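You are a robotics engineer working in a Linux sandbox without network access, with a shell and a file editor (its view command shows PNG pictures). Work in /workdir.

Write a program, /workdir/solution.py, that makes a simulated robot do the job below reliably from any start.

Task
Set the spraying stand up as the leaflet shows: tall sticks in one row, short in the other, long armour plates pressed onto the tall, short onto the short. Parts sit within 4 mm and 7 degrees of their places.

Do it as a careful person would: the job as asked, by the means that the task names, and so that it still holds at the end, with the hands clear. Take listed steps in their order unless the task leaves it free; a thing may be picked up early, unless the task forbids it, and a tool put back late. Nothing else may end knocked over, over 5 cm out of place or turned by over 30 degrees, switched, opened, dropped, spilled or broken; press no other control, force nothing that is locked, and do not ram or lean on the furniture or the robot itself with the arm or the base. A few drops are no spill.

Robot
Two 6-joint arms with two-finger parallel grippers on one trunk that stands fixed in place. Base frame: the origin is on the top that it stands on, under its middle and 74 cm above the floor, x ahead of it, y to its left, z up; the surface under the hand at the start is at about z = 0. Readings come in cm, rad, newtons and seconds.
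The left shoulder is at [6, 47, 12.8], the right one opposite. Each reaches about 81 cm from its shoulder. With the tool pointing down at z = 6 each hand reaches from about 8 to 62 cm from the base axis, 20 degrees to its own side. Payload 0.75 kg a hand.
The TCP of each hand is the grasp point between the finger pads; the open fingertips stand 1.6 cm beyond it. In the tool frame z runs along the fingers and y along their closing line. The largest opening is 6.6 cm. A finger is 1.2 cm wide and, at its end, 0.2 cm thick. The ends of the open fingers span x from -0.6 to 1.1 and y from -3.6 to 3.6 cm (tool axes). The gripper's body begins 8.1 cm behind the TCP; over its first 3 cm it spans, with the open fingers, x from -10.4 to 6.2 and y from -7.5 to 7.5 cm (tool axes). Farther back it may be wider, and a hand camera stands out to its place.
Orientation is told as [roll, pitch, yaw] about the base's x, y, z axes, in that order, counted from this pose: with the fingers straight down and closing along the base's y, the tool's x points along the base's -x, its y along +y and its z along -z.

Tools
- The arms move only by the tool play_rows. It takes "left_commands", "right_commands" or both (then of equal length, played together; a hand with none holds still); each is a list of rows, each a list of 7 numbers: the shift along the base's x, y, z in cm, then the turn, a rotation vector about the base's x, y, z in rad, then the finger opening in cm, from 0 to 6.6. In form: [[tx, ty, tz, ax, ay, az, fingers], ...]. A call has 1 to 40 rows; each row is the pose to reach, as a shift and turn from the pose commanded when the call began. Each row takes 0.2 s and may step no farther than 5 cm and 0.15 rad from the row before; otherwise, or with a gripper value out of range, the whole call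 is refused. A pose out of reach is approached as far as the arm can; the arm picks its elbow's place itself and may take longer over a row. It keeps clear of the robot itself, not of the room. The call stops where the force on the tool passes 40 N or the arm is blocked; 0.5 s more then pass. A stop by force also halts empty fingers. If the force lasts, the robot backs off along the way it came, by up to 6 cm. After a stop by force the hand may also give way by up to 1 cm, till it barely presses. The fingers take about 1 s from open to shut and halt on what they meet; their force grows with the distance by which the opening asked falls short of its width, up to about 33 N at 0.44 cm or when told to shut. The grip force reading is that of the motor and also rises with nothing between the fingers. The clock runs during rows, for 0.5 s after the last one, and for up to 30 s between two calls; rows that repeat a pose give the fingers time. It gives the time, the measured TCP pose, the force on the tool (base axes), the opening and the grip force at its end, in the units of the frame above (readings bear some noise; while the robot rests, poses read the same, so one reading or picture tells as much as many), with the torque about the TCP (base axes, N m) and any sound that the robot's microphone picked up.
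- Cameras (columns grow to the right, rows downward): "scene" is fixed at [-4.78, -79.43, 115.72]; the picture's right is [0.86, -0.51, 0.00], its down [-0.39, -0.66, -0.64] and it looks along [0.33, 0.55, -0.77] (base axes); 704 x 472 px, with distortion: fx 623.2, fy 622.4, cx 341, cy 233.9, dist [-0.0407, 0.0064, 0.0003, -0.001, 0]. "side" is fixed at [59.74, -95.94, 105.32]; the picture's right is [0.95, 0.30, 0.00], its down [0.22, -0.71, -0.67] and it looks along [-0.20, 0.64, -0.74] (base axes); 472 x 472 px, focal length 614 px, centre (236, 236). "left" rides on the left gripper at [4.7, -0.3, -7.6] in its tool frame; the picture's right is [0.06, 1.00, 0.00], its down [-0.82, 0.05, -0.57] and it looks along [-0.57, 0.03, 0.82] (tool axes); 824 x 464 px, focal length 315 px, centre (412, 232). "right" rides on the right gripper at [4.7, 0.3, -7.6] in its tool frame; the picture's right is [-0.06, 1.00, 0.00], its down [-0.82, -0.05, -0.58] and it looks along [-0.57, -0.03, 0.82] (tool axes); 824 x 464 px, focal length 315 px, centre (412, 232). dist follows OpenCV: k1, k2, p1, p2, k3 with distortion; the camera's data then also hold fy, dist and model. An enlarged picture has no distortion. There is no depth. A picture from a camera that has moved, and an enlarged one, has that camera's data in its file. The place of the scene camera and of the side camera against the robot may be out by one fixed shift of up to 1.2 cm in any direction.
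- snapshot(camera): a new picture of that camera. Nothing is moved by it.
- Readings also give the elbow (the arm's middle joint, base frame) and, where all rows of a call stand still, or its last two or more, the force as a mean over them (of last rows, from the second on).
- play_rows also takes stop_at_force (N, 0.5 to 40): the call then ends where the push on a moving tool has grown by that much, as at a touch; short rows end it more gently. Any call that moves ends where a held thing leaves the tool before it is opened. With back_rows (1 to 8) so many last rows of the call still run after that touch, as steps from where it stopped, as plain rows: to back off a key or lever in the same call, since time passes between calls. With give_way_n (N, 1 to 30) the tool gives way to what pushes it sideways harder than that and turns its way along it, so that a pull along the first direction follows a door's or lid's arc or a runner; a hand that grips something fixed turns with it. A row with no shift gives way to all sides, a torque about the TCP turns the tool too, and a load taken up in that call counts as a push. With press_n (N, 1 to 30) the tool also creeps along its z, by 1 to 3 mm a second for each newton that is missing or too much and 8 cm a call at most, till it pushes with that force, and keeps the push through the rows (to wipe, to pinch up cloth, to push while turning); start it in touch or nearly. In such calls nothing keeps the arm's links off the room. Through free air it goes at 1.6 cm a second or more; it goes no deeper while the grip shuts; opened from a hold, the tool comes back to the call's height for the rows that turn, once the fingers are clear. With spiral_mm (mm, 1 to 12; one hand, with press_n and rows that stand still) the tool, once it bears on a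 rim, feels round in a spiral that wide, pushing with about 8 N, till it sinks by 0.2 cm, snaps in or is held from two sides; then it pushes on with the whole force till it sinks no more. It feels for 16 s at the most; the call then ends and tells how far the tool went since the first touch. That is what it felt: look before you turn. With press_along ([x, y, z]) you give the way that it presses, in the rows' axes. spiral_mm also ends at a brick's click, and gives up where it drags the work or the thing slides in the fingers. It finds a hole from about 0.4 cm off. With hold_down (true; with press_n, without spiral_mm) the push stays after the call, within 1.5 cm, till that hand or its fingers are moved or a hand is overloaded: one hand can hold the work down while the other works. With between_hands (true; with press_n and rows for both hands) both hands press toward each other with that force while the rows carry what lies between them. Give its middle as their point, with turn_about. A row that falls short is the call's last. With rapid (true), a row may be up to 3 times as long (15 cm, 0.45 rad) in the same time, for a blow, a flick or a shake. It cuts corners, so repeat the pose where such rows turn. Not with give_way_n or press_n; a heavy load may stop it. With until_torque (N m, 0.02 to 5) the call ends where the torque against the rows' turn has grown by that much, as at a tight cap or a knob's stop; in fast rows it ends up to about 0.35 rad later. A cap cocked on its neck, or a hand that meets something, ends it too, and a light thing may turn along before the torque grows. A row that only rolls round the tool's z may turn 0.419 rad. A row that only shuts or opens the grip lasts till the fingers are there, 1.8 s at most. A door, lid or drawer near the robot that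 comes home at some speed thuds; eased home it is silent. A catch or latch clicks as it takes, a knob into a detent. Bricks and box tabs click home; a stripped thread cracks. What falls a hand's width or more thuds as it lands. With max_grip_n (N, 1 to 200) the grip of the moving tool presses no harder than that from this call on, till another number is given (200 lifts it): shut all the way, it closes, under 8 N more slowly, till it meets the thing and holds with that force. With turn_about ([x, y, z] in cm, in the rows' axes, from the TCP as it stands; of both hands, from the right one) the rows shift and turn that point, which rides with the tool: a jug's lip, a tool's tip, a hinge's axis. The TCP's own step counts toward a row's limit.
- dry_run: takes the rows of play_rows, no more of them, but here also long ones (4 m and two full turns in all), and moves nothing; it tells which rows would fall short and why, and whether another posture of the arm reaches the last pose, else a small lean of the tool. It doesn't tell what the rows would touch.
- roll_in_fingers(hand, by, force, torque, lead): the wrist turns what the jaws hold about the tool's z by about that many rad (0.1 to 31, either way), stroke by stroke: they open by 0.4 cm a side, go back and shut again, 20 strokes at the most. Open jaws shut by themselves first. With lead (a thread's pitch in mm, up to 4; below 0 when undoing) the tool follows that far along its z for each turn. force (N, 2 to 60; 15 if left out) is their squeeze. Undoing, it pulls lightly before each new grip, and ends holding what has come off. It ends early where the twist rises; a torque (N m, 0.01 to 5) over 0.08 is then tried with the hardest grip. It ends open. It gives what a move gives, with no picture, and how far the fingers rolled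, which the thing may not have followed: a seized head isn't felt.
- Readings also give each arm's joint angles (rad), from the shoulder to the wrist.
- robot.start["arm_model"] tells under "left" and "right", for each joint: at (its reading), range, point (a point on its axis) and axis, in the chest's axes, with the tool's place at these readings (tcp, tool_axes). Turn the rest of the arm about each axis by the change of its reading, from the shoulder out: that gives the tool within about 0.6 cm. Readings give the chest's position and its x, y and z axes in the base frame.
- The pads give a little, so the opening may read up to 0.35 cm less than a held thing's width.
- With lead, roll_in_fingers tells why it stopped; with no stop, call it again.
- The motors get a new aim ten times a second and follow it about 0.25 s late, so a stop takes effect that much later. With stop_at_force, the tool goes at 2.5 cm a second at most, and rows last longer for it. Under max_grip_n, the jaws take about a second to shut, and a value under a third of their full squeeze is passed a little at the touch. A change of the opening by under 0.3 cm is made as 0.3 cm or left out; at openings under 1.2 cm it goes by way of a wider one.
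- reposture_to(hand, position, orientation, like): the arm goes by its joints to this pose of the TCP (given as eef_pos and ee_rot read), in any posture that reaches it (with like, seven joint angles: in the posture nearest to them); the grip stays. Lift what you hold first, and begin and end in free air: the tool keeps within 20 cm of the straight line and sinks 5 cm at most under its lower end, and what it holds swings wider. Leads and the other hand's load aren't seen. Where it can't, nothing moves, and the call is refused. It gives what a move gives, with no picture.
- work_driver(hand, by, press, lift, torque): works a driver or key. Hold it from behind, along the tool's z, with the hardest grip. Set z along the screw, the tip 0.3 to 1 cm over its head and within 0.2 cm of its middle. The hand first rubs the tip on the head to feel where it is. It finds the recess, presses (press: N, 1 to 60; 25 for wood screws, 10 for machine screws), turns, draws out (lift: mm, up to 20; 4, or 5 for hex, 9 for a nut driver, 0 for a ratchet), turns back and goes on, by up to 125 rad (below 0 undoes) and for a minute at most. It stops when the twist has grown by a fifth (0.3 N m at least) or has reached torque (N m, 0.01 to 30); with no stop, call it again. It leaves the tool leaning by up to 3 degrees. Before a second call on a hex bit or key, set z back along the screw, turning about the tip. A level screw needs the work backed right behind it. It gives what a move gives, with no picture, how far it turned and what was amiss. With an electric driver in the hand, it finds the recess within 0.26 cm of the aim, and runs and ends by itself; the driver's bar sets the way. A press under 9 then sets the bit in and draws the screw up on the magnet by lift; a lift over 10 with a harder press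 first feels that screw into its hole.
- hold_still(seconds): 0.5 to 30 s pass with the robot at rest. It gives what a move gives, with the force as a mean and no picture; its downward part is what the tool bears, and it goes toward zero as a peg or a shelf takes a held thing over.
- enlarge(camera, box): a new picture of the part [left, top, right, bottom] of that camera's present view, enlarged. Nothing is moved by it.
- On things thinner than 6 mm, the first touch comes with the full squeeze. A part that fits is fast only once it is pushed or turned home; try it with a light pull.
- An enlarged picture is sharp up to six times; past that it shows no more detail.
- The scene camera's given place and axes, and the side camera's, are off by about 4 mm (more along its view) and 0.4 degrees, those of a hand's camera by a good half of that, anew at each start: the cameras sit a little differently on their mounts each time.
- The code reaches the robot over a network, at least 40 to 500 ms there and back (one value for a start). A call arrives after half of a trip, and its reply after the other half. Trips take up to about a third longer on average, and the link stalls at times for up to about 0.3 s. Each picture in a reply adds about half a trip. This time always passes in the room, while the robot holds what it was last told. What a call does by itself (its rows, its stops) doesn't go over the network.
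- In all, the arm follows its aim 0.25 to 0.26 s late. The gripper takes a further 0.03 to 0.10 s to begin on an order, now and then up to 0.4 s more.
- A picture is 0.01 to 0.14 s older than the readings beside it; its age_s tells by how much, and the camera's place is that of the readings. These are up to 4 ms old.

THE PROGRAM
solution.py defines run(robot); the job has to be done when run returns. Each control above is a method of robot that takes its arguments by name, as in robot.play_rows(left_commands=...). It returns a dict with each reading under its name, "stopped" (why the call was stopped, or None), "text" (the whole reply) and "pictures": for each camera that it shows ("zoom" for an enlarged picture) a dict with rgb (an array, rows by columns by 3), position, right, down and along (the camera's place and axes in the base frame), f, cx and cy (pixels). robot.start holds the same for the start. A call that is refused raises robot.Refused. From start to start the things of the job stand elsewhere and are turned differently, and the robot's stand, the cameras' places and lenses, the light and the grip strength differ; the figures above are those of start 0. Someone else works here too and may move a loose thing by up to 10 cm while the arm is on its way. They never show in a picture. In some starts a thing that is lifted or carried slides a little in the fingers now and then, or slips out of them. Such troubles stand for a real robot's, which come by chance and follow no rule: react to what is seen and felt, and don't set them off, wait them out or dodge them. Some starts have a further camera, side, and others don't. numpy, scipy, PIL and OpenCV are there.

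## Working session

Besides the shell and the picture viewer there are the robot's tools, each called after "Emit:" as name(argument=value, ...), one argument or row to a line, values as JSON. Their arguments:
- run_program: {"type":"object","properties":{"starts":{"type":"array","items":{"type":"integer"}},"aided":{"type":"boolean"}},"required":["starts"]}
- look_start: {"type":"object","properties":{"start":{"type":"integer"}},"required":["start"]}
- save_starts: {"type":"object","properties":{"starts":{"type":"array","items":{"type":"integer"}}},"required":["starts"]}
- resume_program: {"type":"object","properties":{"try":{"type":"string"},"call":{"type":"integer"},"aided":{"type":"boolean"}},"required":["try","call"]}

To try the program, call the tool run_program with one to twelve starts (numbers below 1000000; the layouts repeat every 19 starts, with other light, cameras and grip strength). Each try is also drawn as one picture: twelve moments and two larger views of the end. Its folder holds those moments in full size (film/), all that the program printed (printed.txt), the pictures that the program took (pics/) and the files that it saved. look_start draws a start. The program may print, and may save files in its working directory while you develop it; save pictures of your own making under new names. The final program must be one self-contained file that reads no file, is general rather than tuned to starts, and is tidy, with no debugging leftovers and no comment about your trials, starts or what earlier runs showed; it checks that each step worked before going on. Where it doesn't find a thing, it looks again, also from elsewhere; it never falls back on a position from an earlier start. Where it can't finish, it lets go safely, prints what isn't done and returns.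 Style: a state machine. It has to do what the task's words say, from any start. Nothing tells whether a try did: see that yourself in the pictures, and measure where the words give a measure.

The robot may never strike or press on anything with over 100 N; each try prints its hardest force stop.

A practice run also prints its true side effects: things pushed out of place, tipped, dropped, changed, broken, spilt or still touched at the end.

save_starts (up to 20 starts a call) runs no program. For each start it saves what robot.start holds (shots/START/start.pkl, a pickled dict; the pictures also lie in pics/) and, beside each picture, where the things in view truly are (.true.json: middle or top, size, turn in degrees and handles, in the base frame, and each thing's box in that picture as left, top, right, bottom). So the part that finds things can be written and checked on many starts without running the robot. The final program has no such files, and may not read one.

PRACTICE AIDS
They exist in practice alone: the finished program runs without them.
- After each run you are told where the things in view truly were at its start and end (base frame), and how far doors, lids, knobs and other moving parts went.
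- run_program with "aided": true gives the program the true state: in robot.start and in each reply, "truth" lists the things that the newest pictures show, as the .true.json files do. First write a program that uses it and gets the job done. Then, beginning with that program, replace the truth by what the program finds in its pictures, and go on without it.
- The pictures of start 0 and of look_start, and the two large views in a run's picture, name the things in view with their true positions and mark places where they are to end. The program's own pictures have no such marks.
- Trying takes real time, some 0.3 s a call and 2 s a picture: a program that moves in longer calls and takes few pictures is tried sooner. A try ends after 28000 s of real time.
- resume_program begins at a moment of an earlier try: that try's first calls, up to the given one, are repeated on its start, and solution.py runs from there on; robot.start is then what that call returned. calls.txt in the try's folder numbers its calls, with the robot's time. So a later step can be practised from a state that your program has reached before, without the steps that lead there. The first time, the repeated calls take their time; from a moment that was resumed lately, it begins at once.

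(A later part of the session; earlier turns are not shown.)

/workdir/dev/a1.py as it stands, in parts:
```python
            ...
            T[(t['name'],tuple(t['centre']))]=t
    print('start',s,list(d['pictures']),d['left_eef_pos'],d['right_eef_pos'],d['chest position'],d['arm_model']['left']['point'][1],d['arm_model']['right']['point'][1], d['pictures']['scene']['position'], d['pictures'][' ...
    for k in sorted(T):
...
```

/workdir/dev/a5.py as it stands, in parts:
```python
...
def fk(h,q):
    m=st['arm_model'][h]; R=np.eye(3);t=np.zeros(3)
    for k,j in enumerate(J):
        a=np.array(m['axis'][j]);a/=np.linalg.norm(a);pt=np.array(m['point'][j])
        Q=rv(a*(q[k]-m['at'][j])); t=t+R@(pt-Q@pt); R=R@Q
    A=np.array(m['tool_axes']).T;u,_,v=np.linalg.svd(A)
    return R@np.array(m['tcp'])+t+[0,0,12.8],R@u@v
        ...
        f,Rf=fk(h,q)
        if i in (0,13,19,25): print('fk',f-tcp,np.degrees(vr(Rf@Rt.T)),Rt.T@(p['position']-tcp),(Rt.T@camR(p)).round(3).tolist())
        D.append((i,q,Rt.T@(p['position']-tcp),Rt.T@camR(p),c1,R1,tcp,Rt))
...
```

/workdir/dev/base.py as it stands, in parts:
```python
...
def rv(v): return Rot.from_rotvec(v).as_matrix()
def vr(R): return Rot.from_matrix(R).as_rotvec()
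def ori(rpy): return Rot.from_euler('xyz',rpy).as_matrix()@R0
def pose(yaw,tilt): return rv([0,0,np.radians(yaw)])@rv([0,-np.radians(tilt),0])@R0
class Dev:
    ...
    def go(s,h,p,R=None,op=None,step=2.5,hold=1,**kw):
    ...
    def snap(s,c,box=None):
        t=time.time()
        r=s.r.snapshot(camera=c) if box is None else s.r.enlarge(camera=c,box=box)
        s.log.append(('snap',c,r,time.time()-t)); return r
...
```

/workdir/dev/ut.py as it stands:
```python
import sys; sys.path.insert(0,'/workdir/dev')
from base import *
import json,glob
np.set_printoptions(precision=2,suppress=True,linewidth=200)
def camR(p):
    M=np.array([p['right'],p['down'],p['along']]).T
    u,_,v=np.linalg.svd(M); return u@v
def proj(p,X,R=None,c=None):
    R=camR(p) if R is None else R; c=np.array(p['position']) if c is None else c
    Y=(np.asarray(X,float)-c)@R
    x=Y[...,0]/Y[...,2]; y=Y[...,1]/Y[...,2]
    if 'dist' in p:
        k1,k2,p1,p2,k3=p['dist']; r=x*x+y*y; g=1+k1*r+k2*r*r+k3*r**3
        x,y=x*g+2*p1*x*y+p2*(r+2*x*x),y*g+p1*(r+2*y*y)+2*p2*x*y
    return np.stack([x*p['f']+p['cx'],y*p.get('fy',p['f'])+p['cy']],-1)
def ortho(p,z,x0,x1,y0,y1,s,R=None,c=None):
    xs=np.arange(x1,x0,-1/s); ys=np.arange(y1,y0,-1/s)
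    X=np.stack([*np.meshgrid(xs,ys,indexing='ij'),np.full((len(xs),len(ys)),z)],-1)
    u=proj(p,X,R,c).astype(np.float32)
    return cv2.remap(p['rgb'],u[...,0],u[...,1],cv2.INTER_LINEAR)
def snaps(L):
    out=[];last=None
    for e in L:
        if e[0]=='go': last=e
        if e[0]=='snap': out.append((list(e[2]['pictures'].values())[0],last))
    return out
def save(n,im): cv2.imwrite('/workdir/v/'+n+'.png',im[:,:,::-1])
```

```bash
cd /workdir; cat > dev/a6.py <<'E'
from ut import *
from scipy.optimize import least_squares
exec(open('/workdir/dev/a5.py').read().split("for h in('left'")[0])
prev=None;rows=[]
for e in L:
    if e[0]=='go' and e[1]=='left':
        _,h,p,R,r,dt=e
        q=np.array(r[h+'_joint angles'])[J]
        tcp=np.array(r[h+'_eef_pos']);Rt=ori(r[h+'_ee_rot'])
        def ik(p,R): return least_squares(lambda x:np.r_[fk(h,x)[0]-p,20*vr(fk(h,x)[1]@R.T)],q).x
        qc=ik(p,R);qm=ik(tcp,Rt)
        rows.append((qc,qm))
A=np.array(rows)
W,H=1400,150
im=np.full((H*6,W,3),255,np.uint8)
for j in range(6):
    c=A[19:,0,j];m=A[19:,1,j];o=c.mean()
    e=c-m
    for v,col in((c-o,(255,0,0)),(m-o,(0,0,255))):
        pts=np.c_[np.arange(len(v))*22+10,H*j+H/2-v*1500].astype(np.int32)
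        cv2.polylines(im,[pts],False,col,1)
        for q in pts: cv2.circle(im,tuple(map(int,q)),2,col,-1)
    print(j,'err mrad',(e*1000).round().astype(int).tolist())
print((1000*(A[:20,0]-A[:20,1])).round().astype(int).T); print(np.diff(A[:20,1],axis=0,prepend=A[:1,1]).T)
save('j',im)
E
python3 dev/a6.py
```

```text
0 err mrad [7, 4, 4, 3, 4, 2, 4, 6, 9, 9, 10, 10, 10, 10, 11, 11, 10, 6, 1, 3, 4, 3, 3, 4, 4, 4, 3, 6, 7, 7, 9, 10, 8, 9, 10, 9, 9, 6, 3, 5, 4, 4, 3, 3, 6, 5, 6, 6, 5, 6, 6, 6, 6, 6, 6, 6, 6, 6, 5, 6, 6, 6]
1 err mrad [-13, -6, -3, 0, 5, 7, 11, 7, 3, 0, -3, -7, -10, -11, -7, -10, -9, -6, -2, 2, 5, 1, -5, -9, -9, -9, -10, -5, 1, 5, 11, 14, 15, 13, 13, 14, 13, 7, 2, -3, -9, -10, -10, -9, -9, -9, -11, -8, -7, -5, -4, -1, 0, 1, 4, 6, 7, 5, 3, 3, 0, -1]
2 err mrad [7, -2, -7, -10, -12, -11, -12, -8, -3, 2, 5, 4, 6, 3, 1, 5, 5, 1, -3, -9, -12, -5, 1, 2, 4, 4, 4, -3, -10, -12, -15, -15, -14, -13, -12, -13, -13, -5, 0, 6, 4, -1, -7, -11, -14, -14, -9, -5, 1, 3, 2, 2, 5, 1, 2, 1, 4, -1, -5, -11, -12, 7]
3 err mrad [-19, -18, -16, -16, -18, -17, -18, -20, -21, -22, -23, -21, -20, -21, -21, -21, -21, -19, -15, -15, -17, -16, -16, -17, -18, -18, -17, -18, -19, -19, -21, -21, -20, -20, -21, -21, -19, -18, -17, -17, -18, -17, -16, -16, -17, -17, -17, -17, -17, -19, -18, -18, -19, -20, -19, -20, -19, -19, -18, -19, -18, -7]
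4 err mrad [-11, -5, -4, -4, -3, -4, -2, -2, -3, -5, -6, -5, -6, -4, -4, -7, -8, -7, -7, -4, -4, -7, -6, -5, -8, -8, -7, -5, 0, -1, 2, 0, 1, 2, -1, -1, -2, -5, -4, -7, -8, -1, -2, 1, 2, 2, 0, -5, -7, -6, -6, -5, -9, -7, -5, -4, -6, 1, 0, 3, 2, -4]
5 err mrad [18, 12, 14, 12, 14, 12, 14, 16, 19, 19, 21, 19, 19, 19, 20, 21, 20, 15, 10, 12, 13, 11, 12, 14, 15, 15, 14, 17, 17, 15, 19, 19, 17, 18, 20, 19, 18, 15, 12, 14, 14, 13, 11, 12, 14, 14, 14, 15, 13, 15, 17, 17, 18, 18, 16, 18, 18, 17, 15, 15, 14, 6]
[[ -8  -5  -1   8   9  -5 -10  -2  -1   1   5  10   6   4   8   5   4   6   4   7]
 [-13  18  19  -7  -8  -1  -2   0  16   2   0   3  13   9  14 -24   5  -5 -18 -13]
 [ 14   1   0 -11   7   1   3   1 -13   0   7   1 -22 -17 -27   4  -9   1  -6   7]
 [  2   2   0 -16 -17  10  19   0   3  -4 -23  -7 -17 -14 -15 -20 -38 -14   3 -19]
 [-13  -5  -4  -2 -25  -5 -22  -4   3  -2 -14 -30  11  10  14 -10  -6 -22   1 -11]
 [ -8  -5   1   7   9  -4 -10   0  -8  12  24   5   6   5   1  16  33   5   6  18]]
[[ 0.   -0.   -0.   -0.01 -0.    0.01  0.01 -0.01 -0.15  0.35 -0.19 -0.25  0.44  0.21 -0.17 -0.14 -0.01 -0.15  0.19  0.03]
 [ 0.    0.01  0.07 -0.05  0.   -0.01  0.   -0.    0.19 -0.33 -0.15  0.1   0.58  0.18  0.01 -0.15  0.05  0.16 -0.39 -0.21]
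 [ 0.    0.23  0.12 -0.11 -0.02  0.01 -0.    0.   -0.21  0.43  0.18 -0.1  -0.87 -0.3  -0.01  0.37  0.01 -0.31  0.21  0.51]
 [ 0.    0.    0.    0.02  0.   -0.03 -0.01  0.02  0.27 -0.71  0.4   0.59 -0.53 -0.    0.   -0.05 -0.01  0.54 -0.5  -0.08]
 [ 0.   -0.27 -0.2   0.19  0.02 -0.02  0.02 -0.02  0.35 -0.62 -0.36  0.29  0.51  0.12  0.01 -0.72 -0.26  0.45  0.59 -0.64]
 [ 0.   -0.   -0.01 -0.79 -0.79  2.37  0.79 -1.58 -0.17  0.57 -1.14 -1.34  1.5   0.21 -0.16 -0.22  0.   -1.03  1.92 -0.72]]
```

```bash
cd /workdir; cat > dev/a7.py <<'E'
from ut import *
from scipy.optimize import least_squares
L=pickle.load(open('/workdir/runs/003_start0/log.pkl','rb'))
S=snaps(L); res={r[0]:r for r in pickle.load(open('/workdir/v/poses.pkl','rb'))}
obs={}
H=np.array([[42+a*2.75,-10+b*2.75,3] for a in(-1,1) for b in(-3,-1,1,3)])
for i in(19,20,21,22,23,24,25,29):
    p=S[i][0];_,R,c,_=res[i]
    g=p['rgb'].min(2)
    cs,hi=cv2.findContours((g>135).astype(np.uint8),cv2.RETR_CCOMP,cv2.CHAIN_APPROX_NONE)
    for k,cn in enumerate(cs):
        if hi[0][k][3]<0 and hi[0][k][2]>=0 and 20<len(cn)<200:
            e=cv2.fitEllipse(cn);u=np.array(e[0]);ci=cs[hi[0][k][2]]
            if len(ci)<8: continue
            d=R@[(u[0]-p['cx'])/p['f'],(u[1]-p['cy'])/p['f'],1];t=(3-c[2])/d[2];X=c+d*t
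            j=np.argmin(np.linalg.norm(H-X,axis=1))
            if np.linalg.norm(H[j]-X)<1.5: obs.setdefault(j,[]).append((i,u,(max(e[1])+1)*t/p['f'],(max(cv2.fitEllipse(ci)[1])-1)*t/p['f']))
for j in sorted(obs):
    o=least_squares(lambda X:np.concatenate([proj(S[i][0],X,res[i][1],res[i][2])-u for i,u,*_ in obs[j]]),H[j])
    print(j,len(obs[j]),o.x,np.abs(o.fun).max().round(2),np.min([x[2:] for x in obs[j]],0))
z=S[28][0]
a=ortho(S[20][0],3.0,34,50,-24,4,35,*res[20][1:3])
save('o',a)
E
python3 dev/a7.py
cat dev/base.py > solution.py; cat >> solution.py <<'E'
def run(robot):
    d=Dev(robot)
    d.go('right',[22,-40,28])
    d.go('left',[30,20,18]); 
    for st in ([0,0,-2],[0,-2,0],[2,0,0]):
        d.go('left',d.cmd['left'][0]+st,hold=0)
        for i in range(8):
            r=robot.hold_still(seconds=0.5); d.log.append(('go','left',*d.cmd['left'],r,0))
    d.go('left',[24,2,16],pose(0,0),op=2.0)
    d.go('right',[24,-24,16],pose(90,20))
    d.snap('right')
    d.go('left',[24,2,16],pose(90,0)); d.snap('right')
    d.go('left',[24,2,16],pose(45,0)); d.snap('right')
    d.go('left',[24,2,16],pose(0,0),op=6.6); d.snap('right')
    d.go('left',[24,2,16],pose(-90,0)); d.snap('right')
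    d.go('right',[24,-24,22],pose(90,50))
    d.snap('right')
    d.go('left',[24,2,16],pose(0,0),op=2); d.snap('right');d.snap('right',[260,0,560,200])
    d.go('left',[24,2,16],pose(90,0)); d.snap('right');d.snap('right',[260,0,560,200])
    d.save()
E
```

```text
0 5 [ 38.31 -18.07   3.23] 0.19 [1.57 1.02]
1 6 [ 38.32 -12.68   3.23] 0.68 [1.62 1.07]
2 5 [38.33 -7.23  3.13] 0.34 [1.55 1.04]
3 4 [38.33 -1.8   3.17] 0.29 [1.55 1.04]
4 4 [ 43.73 -18.09   3.27] 0.3 [1.55 1.03]
5 6 [ 43.77 -12.69   3.16] 0.53 [1.57 1.01]
6 5 [43.77 -7.24  3.17] 0.3 [1.55 1.03]
7 3 [43.76 -1.84  3.21] 0.09 [1.57 1.04]
```

Emit:
run_program(
  starts=[0,19],
)

```text
start 0: the program ran to its end; ended at 67 s after 48 calls; force stops 0; side effects: none; picture: runs/004_start0/film.png
truly, at the start (base frame, cm): tall painting stick middle [44.0, 9.0, 6.1], turned -90.0 degrees; tall painting stick middle [44.0, 14.0, 6.1], turned -90.0 degrees; tall painting stick middle [44.0, 19.0, 6.1], turned -90.0 degrees; tall painting stick middle [44.0, 24.0, 6.1], turned -90.0 degrees; short painting stick middle [44.0, -29.0, 4.6], turned -90.0 degrees; short painting stick middle [44.0, -34.0, 4.6], turned -90.0 degrees; short painting stick middle [44.0, -39.0, 4.6], turned -90.0 degrees; short painting stick middle [44.0, -44.0, 4.6], turned -90.0 degrees; long bent armour plate middle [35.1, 4.6, 1.5], turned -14.0 degrees; long bent armour plate middle [48.5, 31.5, 1.0], turned -19.0 degrees; long bent armour plate middle [15.6, -7.0, 0.7], turned -141.0 degrees; long bent armour plate middle [25.6, 23.4, 1.5], turned 119.0 degrees; short bent armour plate middle [38.7, -24.5, 1.5], turned 83.0 degrees; short bent armour plate middle [46.2, -48.2, 1.5], turned 133.0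 degrees; short bent armour plate middle [23.2, -6.7, 1.5], turned 99.0 degrees; short bent armour plate middle [27.6, -32.7, 1.5], turned 81.0 degrees
truly, at the end (base frame, cm): tall painting stick middle [44.0, 9.0, 6.1], turned -90.0 degrees; tall painting stick middle [44.0, 14.0, 6.1], turned -90.0 degrees; tall painting stick middle [44.0, 19.0, 6.1], turned -90.0 degrees; tall painting stick middle [44.0, 24.0, 6.1], turned -90.0 degrees; short painting stick middle [44.0, -29.0, 4.6], turned -90.0 degrees; short painting stick middle [44.0, -34.0, 4.6], turned -90.0 degrees; short painting stick middle [44.0, -39.0, 4.6], turned -90.0 degrees; short painting stick middle [44.0, -44.0, 4.6], turned -90.0 degrees; long bent armour plate middle [35.1, 4.6, 1.5], turned -14.0 degrees; long bent armour plate middle [48.5, 31.5, 1.0], turned -19.0 degrees; long bent armour plate middle [15.6, -7.0, 0.7], turned -141.0 degrees; long bent armour plate middle [25.6, 23.4, 1.5], turned 119.0 degrees; short bent armour plate middle [38.7, -24.5, 1.5], turned 83.0 degrees; short bent armour plate middle [46.2, -48.2, 1.5], turned 133.0 degrees; short bent armour plate middle [23.2, -6.7, 1.5], turned 99.0 degrees; short bent armour plate middle [27.6, -32.7, 1.5], turned 81.0 degrees

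start 19: the program ran to its end; ended at 66 s after 48 calls; force stops 0; side effects: none; picture: runs/004_start19/film.png
truly, at the start (base frame, cm): tall painting stick middle [44.0, 9.0, 6.1], turned -90.0 degrees; tall painting stick middle [44.0, 14.0, 6.1], turned -90.0 degrees; tall painting stick middle [44.0, 19.0, 6.1], turned -90.0 degrees; tall painting stick middle [44.0, 24.0, 6.1], turned -90.0 degrees; short painting stick middle [44.0, -29.0, 4.6], turned -90.0 degrees; short painting stick middle [44.0, -34.0, 4.6], turned -90.0 degrees; short painting stick middle [44.0, -39.0, 4.6], turned -90.0 degrees; short painting stick middle [44.0, -44.0, 4.6], turned -90.0 degrees; long bent armour plate middle [35.1, 4.6, 1.5], turned -14.0 degrees; long bent armour plate middle [48.5, 31.4, 1.0], turned -19.0 degrees; long bent armour plate middle [15.6, -7.0, 0.7], turned -141.0 degrees; long bent armour plate middle [25.6, 23.4, 1.5], turned 119.0 degrees; short bent armour plate middle [38.7, -24.5, 1.5], turned 83.0 degrees; short bent armour plate middle [46.2, -48.2, 1.5], turned 133.0 degrees; short bent armour plate middle [23.2, -6.7, 1.5], turned 99.0 degrees; short bent armour plate middle [27.6, -32.7, 1.5], turned 81.0 degrees
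truly, at the end (base frame, cm): tall painting stick middle [44.0, 9.0, 6.1], turned -90.0 degrees; tall painting stick middle [44.0, 14.0, 6.1], turned -90.0 degrees; tall painting stick middle [44.0, 19.0, 6.1], turned -90.0 degrees; tall painting stick middle [44.0, 24.0, 6.1], turned -90.0 degrees; short painting stick middle [44.0, -29.0, 4.6], turned -90.0 degrees; short painting stick middle [44.0, -34.0, 4.6], turned -90.0 degrees; short painting stick middle [44.0, -39.0, 4.6], turned -90.0 degrees; short painting stick middle [44.0, -44.0, 4.6], turned -90.0 degrees; long bent armour plate middle [35.1, 4.6, 1.5], turned -14.0 degrees; long bent armour plate middle [48.5, 31.4, 1.0], turned -19.0 degrees; long bent armour plate middle [15.6, -7.0, 0.7], turned -141.0 degrees; long bent armour plate middle [25.6, 23.4, 1.5], turned 119.0 degrees; short bent armour plate middle [38.7, -24.5, 1.5], turned 83.0 degrees; short bent armour plate middle [46.2, -48.2, 1.5], turned 133.0 degrees; short bent armour plate middle [23.2, -6.7, 1.5], turned 99.0 degrees; short bent armour plate middle [27.6, -32.7, 1.5], turned 81.0 degrees
```

```bash
cd /workdir; ls -la --time-style=full-iso runs/*/log.pkl
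```

```text
-rw-r--r-- 1 agent agent 45167172 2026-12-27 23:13:05.391951949 +0000 runs/003_start0/log.pkl
-rw-r--r-- 1 agent agent 15509473 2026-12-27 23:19:43.987971004 +0000 runs/004_start0/log.pkl
-rw-r--r-- 1 agent agent 15509453 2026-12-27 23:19:43.491970980 +0000 runs/004_start19/log.pkl
```

```bash
cd /workdir; cat > dev/a8.py <<'E'
from ut import *
from scipy.optimize import least_squares
exec(open('/workdir/dev/a5.py').read().split("for h in('left'")[0])
for run in('004_start0','004_start19'):
  L=pickle.load(open(f'/workdir/runs/{run}/log.pkl','rb'));o=[]
  for e in L[2:30]:
        _,h,p,R,r,dt=e
        q=np.array(r[h+'_joint angles'])[J]
        tcp=np.array(r[h+'_eef_pos']);Rt=ori(r[h+'_ee_rot'])
        def ik(p,R): return least_squares(lambda x:np.r_[fk(h,x)[0]-p,20*vr(fk(h,x)[1]@R.T)],q).x
        o.append(np.r_[(ik(p,R)-ik(tcp,Rt))*1000,(tcp-p)*100,r['t']*10])
  print(np.array(o).round().astype(int).T)
L=pickle.load(open(f'/workdir/runs/004_start0/log.pkl','rb'))
S=snaps(L)
a=[cv2.resize((255*(S[i][0]['rgb']/255)**0.5).astype(np.uint8)[::-1,::-1],(824,464)) for i in(5,6,8,9)]
save('m1',np.vstack([np.hstack(a[:2]),np.hstack(a[2:])]))
E
python3 dev/a8.py
```

```text
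[[ -6  -4  -4  -5  -4  -4  -5  -4  -4  -4   2   1   0   1   0   0   0   1   0   1   1   0   1   1   1   1   1   1]
 [ -8   4   5   5   4   4   5   5   5   5  19  20  18  18  17  17  17  16  16  17  15  14  14  14  14  14  13  13]
 [  8   1  -2  -2  -3  -3  -4  -4  -5  -5 -23 -22 -21 -20 -19 -18 -16 -16 -15 -20 -17 -15 -15 -14 -13 -13 -13 -12]
 [ -3  -3  -3  -1  -2  -2  -2  -2  -2  -2  -3  -2  -2  -2  -2  -2  -2  -2  -2  -3  -3  -3  -3  -3  -3  -3  -3  -3]
 [ -8  -8  -3  -3  -4  -3  -3  -3  -2  -2   7   8   7   7   6   6   5   4   4   6   4   4   4   4   3   3   3   2]
 [ -5  -3  -3  -5  -4  -4  -4  -4  -4  -4   4   3   3   1   1   1   1   1   1  -1  -1  -1  -1  -1  -1  -1  -1  -1]
 [-14 -23 -23 -24 -26 -26 -27 -27 -28 -28 -33 -31 -30 -29 -28 -27 -26 -25 -25 -33 -28 -27 -26 -26 -25 -24 -24 -23]
 [-24  -3  -2  -1  -2  -1  -1   0   1   1  42  38  34  33  31  30  29  28  27  32  27  24  23  22  21  21  20  19]
 [ -5  17  13  12   8   7   6   6   5   5   6   8   9   9  11  12  15  16  17   9  10  12  13  14  14  15  15  16]
 [ 44  53  65  77  89 101 113 125 138 150 159 171 183 195 207 219 231 244 256 265 277 289 301 313 325 337 349 361]]
[[ -2  -1  -1  -1  -2  -2  -1  -2  -1  -1   1   1   2   1   1   1   0   0   0  -2  -2  -1  -1  -1  -1  -1  -1  -2]
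 [ -5   7   7   8   7   8   8   8   8   7  15  13  13  13  13  13  12  12  12  16  15  14  14  14  13  13  12  13]
 [  7   9   7   6   6   5   4   4   3   4  -9  -6  -5  -5  -4  -4  -4  -3  -3 -12  -9  -8  -8  -7  -7  -6  -5  -6]
 [ -1  -1  -1  -1  -1  -1  -1  -1  -1  -2   0  -1  -1   0   0   0   0   0   0  -1  -1  -1  -1  -1  -1  -1  -1   0]
 [-10 -13 -11 -11 -11 -10 -10  -9  -9 -10  -4  -5  -5  -4  -4  -5  -4  -5  -5  -2  -3  -4  -3  -3  -4  -4  -5  -3]
 [ -3  -2  -2  -2  -3  -3  -2  -2  -2  -1   3   2   2   1   1   1   0   0   0  -3  -3  -2  -2  -2  -2  -2  -2  -3]
 [ -7  -7 -10 -11 -12 -13 -12 -13 -13 -14 -21 -15 -14 -14 -13 -12 -14 -13 -13 -32 -29 -27 -27 -26 -25 -24 -23 -23]
 [ -6  -1   0   2   2   3   4   4   5   5  31  25  24  22  21  20  18  17  16  24  21  20  18  17  16  15  14  14]
 [  4  52  47  45  44  42  40  39  38  37  31  32  34  35  36  37  36  37  37  27  29  31  30  31  32  33  34  35]
 [ 49  58  70  83  94 107 119 131 142 154 163 174 186 198 210 222 233 245 256 265 277 289 301 313 324 336 348 360]]
```

View /workdir/v/m1.png

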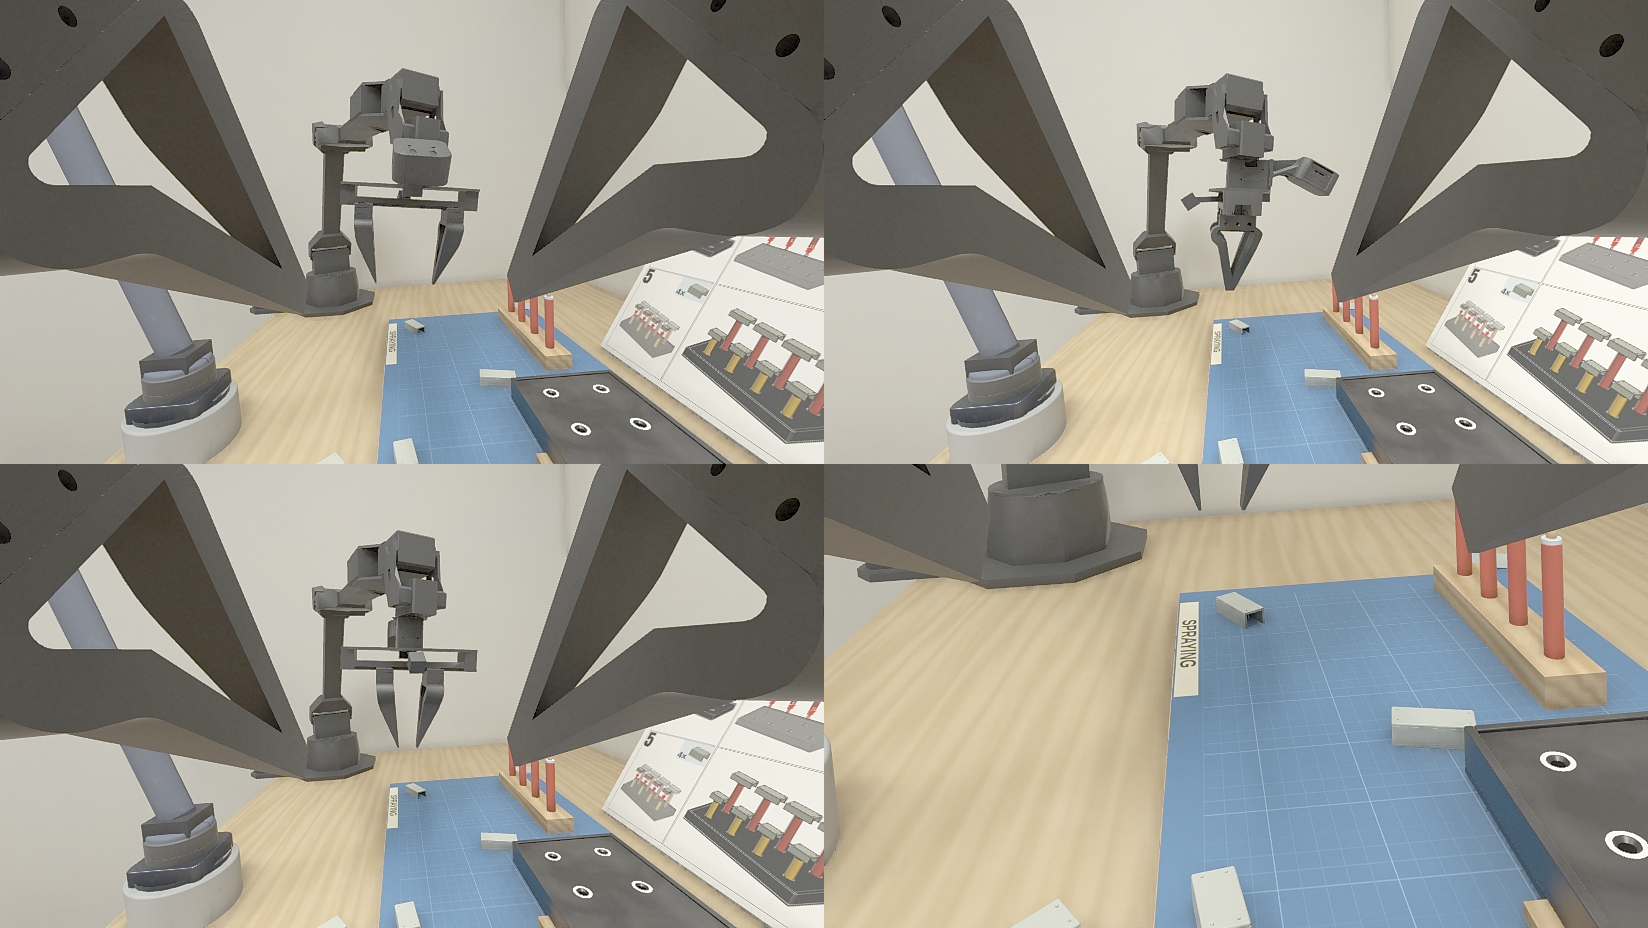

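```bash
cd /workdir; cat > dev/a9.py <<'E'
from ut import *
exec(open('/workdir/dev/a5.py').read().split("for h in('left'")[0])
L=pickle.load(open(f'/workdir/runs/004_start0/log.pkl','rb'))
S=snaps(L)
X={'left':np.r_[np.radians([-1.49,-0.36,0.19,4.16,3.18,1.26]),[-0.06,0.07,0.01],np.radians([0.02,-0.14,-0.02]),[0.61,0.31,-0.09]],
'right':np.r_[np.radians([-0.1,0.06,-0.11,-0.13,-0.5,0.55]),[-0.02,-0.15,-0.26],np.radians([0.02,-0.35,0.02]),[-0.76,0.23,0.03]]}
def true(h,r):
    q=np.array(r[h+'_joint angles'])[J];f,R=fk(h,q+X[h][:6]);return f+X[h][12:],R
out=[]
for i,ax in((6,0),(8,1)):
    p,g=S[i];r=g[4]
    t,Rt=true('right',r);tn=np.array(r['right_eef_pos']);Rn=ori(r['right_ee_rot'])
    c=t+Rt@(Rn.T@(p['position']-tn)+X['right'][6:9]);R=Rt@rv(X['right'][9:12])@Rn.T@camR(p)
    t,Rt=true('left',r)
    s=28;a=np.arange(-12,12,1/s);z=np.arange(-25,3,1/s)
    P=np.zeros((len(z),len(a),3));P[...,ax]=a[None];P[...,2]=z[:,None]
    u=proj(p,P@Rt.T+t,R,c).astype(np.float32)
    im=cv2.remap((255*(p['rgb']/255)**0.5).astype(np.uint8),u[...,0],u[...,1],cv2.INTER_CUBIC)
    for k in range(-12,12,2):
        cv2.line(im,((k+12)*s,0),((k+12)*s,999),(255,0,0) if k==0 else (0,120,255),1);cv2.putText(im,str(k),((k+12)*s+2,12),0,0.4,(0,0,0))
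    for k in range(-24,3,2):
        cv2.line(im,(0,(k+25)*s),(999,(k+25)*s),(255,0,0) if k==0 else (0,120,255),1);cv2.putText(im,str(k),(2,(k+25)*s-2),0,0.4,(0,0,0))
    out.append(im);print(Rt.T@(c-t))
save('m1',np.hstack(out))
E
python3 dev/a9.py
```

```text
[  3.18 -35.88  -9.11]
[35.91  3.07 -9.1 ]
```

View /workdir/v/m1.png

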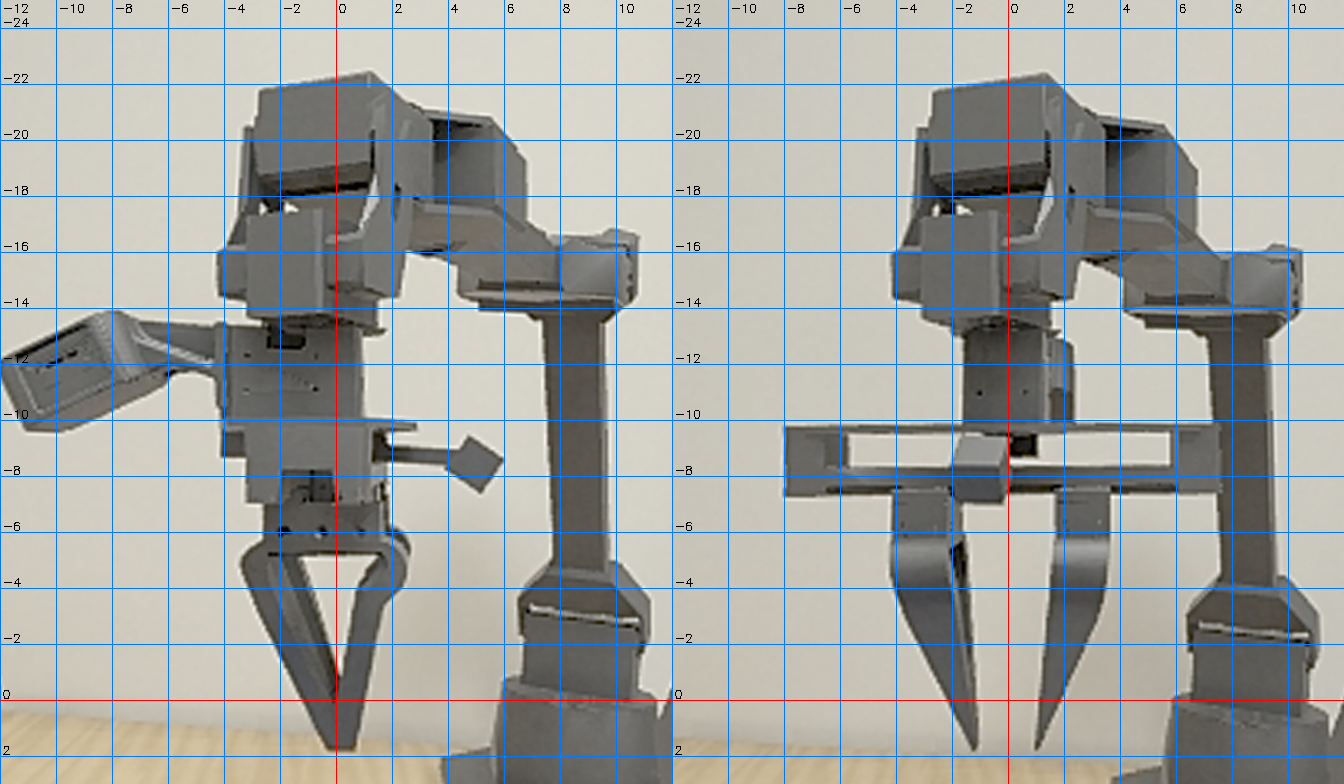

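```bash
cd /workdir; cat > dev/a10.py <<'E'
from ut import *
from scipy.optimize import least_squares
exec(open('/workdir/dev/a5.py').read().split("for h in('left'")[0])
for run,h in(('003_start0','left'),('003_start0','right'),('004_start19','left')):
  L=pickle.load(open(f'/workdir/runs/{run}/log.pkl','rb'));E=[];T=[]
  for e in L:
    if e[0]=='go' and e[1]==h:
        _,h,p,R,r,dt=e
        q=np.array(r[h+'_joint angles'])[J]
        tcp=np.array(r[h+'_eef_pos']);Rt=ori(r[h+'_ee_rot'])
        def ik(p,R): return least_squares(lambda x:np.r_[fk(h,x)[0]-p,20*vr(fk(h,x)[1]@R.T)],q).x
        f,Rf=fk(h,q)
        Jm=np.array([np.r_[(fk(h,q+1e-5*d)[0]-f)/100,vr(fk(h,q+1e-5*d)[1]@Rf.T)]/1e-5 for d in np.eye(6)])
        E.append(ik(p,R)-ik(tcp,Rt));T.append(-Jm@np.r_[r[h+'_force'],r[h+'_ft_torque']])
  E=np.array(E);T=np.array(T)
  print(run,h)
  for j in range(6):
    c=np.polyfit(E[:,j],T[:,j],1);print(j,c,'corr',np.corrcoef(E[:,j],T[:,j])[0,1].round(2),'tau',np.percentile(T[:,j],[3,97]),'e',np.percentile(E[:,j],[3,97])*1000)
E
python3 dev/a10.py; cat > dev/a11.py <<'E'
from ut import *
for s in range(19):
    d=pickle.load(open(f'/workdir/shots/{s}/start.pkl','rb'))
    o=[]
    for c in('left','right'):
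        im=d['pictures'][c]['rgb'].astype(float)+4
        a=np.log(im[...,0]/im[...,1]);b=np.log(im[...,2]/im[...,1]);g=im[...,1]
        m=(b-a>0.5)&(g>50)
        v=np.stack([a,b,np.log(g)],-1);ref=np.median(v[m],0);v=v-ref
        def med(k): return np.median(v[k],0) if k.sum()>20 else np.zeros(3)*np.nan
        wood=(v[...,0]>0.5)&(v[...,0]<0.95)&(v[...,1]<-0.65)&(v[...,1]>-1.1)&(g>60)
        st=(v[...,0]>1.3)&(im[...,0]>70) if c=='left' else (v[...,1]<-1.4)&(g>50)
        pl=np.zeros_like(m)
        for t in json.load(open(f'/workdir/shots/{s}/pics/000_{c}.true.json'))['things']:
            if 'plate' in t['name']:
                l,tp,r,bt=t['box'];pl[(tp+bt)//2-3:(tp+bt)//2+3,(l+r)//2-3:(l+r)//2+3]=1
        o.append(np.r_[ref,med(wood),med(st),med(pl&(g>70))])
    if s%2==0: print(s,*[' '.join('%5.2f'%x for x in k) for k in o],sep=' | ')
E
python3 dev/a11.py
```

```text
003_start0 left
0 [25.35 -0.19] corr 0.32 tau [-0.56  0.42] e [-4.67 10.35]
1 [ 6.7  -0.34] corr 0.07 tau [-1.69  1.17] e [-13.11  15.29]
2 [218.93   0.87] corr 0.82 tau [-3.39  2.85] e [-16.1    6.77]
3 [0.94 0.04] corr 0.06 tau [-0.2   0.21] e [-22.2    3.03]
4 [-54.34  -0.07] corr -0.31 tau [-2.23  1.63] e [-21.7    7.38]
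5 [0.09 0.  ] corr 0.02 tau [-0.03  0.05] e [-6.8  21.01]
003_start0 right
0 [-8.09  0.05] corr -0.1 tau [-0.29  0.79] e [-3.    8.52]
1 [24.09 -0.34] corr 0.25 tau [-1.42  0.86] e [-9.87 14.  ]
2 [170.67   1.22] corr 0.69 tau [-3.21  2.3 ] e [-19.79   6.35]
3 [ 5.5  -0.01] corr 0.42 tau [-0.21  0.15] e [-17.7    4.79]
4 [-13.82   0.16] corr -0.05 tau [-2.06  1.61] e [-6.74  9.32]
5 [-0.16  0.  ] corr -0.03 tau [-0.05  0.04] e [-3.56 13.89]
004_start19 left
0 [ 5.86 -0.  ] corr 0.07 tau [-0.28  0.34] e [-7.95  1.8 ]
1 [-10.28  -0.12] corr -0.14 tau [-1.08  0.72] e [-6.64 15.41]
2 [100.69  -0.75] corr 0.46 tau [-3.04  2.62] e [-11.71  12.96]
3 [ 1.39 -0.02] corr 0.09 tau [-0.17  0.14] e [-2.14 18.2 ]
4 [ 2.83 -0.47] corr 0.02 tau [-1.98  1.53] e [-24.86   3.26]
5 [3.76 0.  ] corr 0.36 tau [-0.05  0.04] e [-8.8  2. ]Traceback (most recent call last):
  File "/workdir/dev/a11.py", line 16, in <module>
    l,tp,r,bt=t['box'];pl[(tp+bt)//2-3:(tp+bt)//2+3,(l+r)//2-3:(l+r)//2+3]=1
              ~^^^^^^^
KeyError: 'box'
```

```bash
cd /workdir; sed -i "s/if 'plate' in t\['name'\]:/if 'plate' in t['name'] and 'box' in t:/" dev/a11.py; python3 dev/a11.py; cat > dev/a12.py <<'E'
from ut import *
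ims=[]
for s in range(19):
    d=pickle.load(open(f'/workdir/shots/{s}/start.pkl','rb'))
    ims.append(cv2.resize(d['pictures']['left' if s%2 else 'right']['rgb'],(412,232),interpolation=cv2.INTER_AREA))
ims.append(ims[0]*0)
save('m1',np.vstack([np.hstack(ims[i:i+4]) for i in range(0,20,4)]))
E
python3 dev/a12.py
```

```text
0 | -0.44  0.32  4.62  0.57 -0.69  0.28  1.33 -0.59 -0.61  0.39 -0.40  0.61 | -0.41  0.30  4.68  0.57 -0.68  0.34  0.69 -1.47 -0.09  0.38 -0.40  0.50
2 | -0.39  0.33  4.61  0.57 -0.69  0.34  1.33 -0.58 -0.62  0.38 -0.40  0.52 | -0.38  0.32  4.68  0.57 -0.68  0.27  0.71 -1.49 -0.19  0.37 -0.40  0.62
4 | -0.32  0.26  4.66  0.56 -0.69  0.31  1.32 -0.58 -0.69  0.36 -0.40  0.62 | -0.32  0.25  4.66  0.56 -0.68  0.35   nan   nan   nan  0.37 -0.40  0.51
6 | -0.38  0.30  4.74  0.57 -0.68  0.24  1.47 -0.44 -0.68  0.38 -0.38  0.62 | -0.42  0.32  4.62  0.58 -0.68  0.27  0.73 -1.47 -0.23  0.38 -0.38  0.54
8 | -0.31  0.27  4.56  0.56 -0.69  0.36  1.32 -0.61 -0.65  0.37 -0.41  0.56 | -0.36  0.29  4.62  0.56 -0.68  0.31  0.71 -1.53 -0.09  0.37 -0.39  0.76
10 | -0.37  0.32  4.55  0.58 -0.69  0.32  1.34 -0.58 -0.56  0.39 -0.41  0.60 | -0.41  0.33  4.60  0.57 -0.67  0.39  0.68 -1.46 -0.07  0.38 -0.39  0.61
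12 | -0.34  0.31  4.74  0.56 -0.68  0.34  1.32 -0.59 -0.69  0.36 -0.39  0.48 | -0.33  0.29  4.77  0.56 -0.67  0.24  0.69 -1.47 -0.15  0.36 -0.38  0.60
14 | -0.38  0.34  4.60  0.58 -0.69  0.27  1.34 -0.59 -0.64  0.38 -0.41  0.55 | -0.38  0.34  4.55  0.58 -0.68  0.29  0.70 -1.52 -0.17  0.38 -0.40  0.62
16 | -0.31  0.27  4.42  0.58 -0.70  0.33  1.34 -0.63 -0.53  0.37 -0.40  0.71 | -0.34  0.29  4.58  0.56 -0.68  0.41  0.66 -1.53  0.02  0.37 -0.40  0.56
18 | -0.35  0.26  4.62  0.57 -0.69  0.21  1.32 -0.59 -0.70  0.37 -0.40  0.51 | -0.37  0.29  4.48  0.57 -0.68  0.41  0.70 -1.54 -0.16  0.38 -0.41  0.49
```

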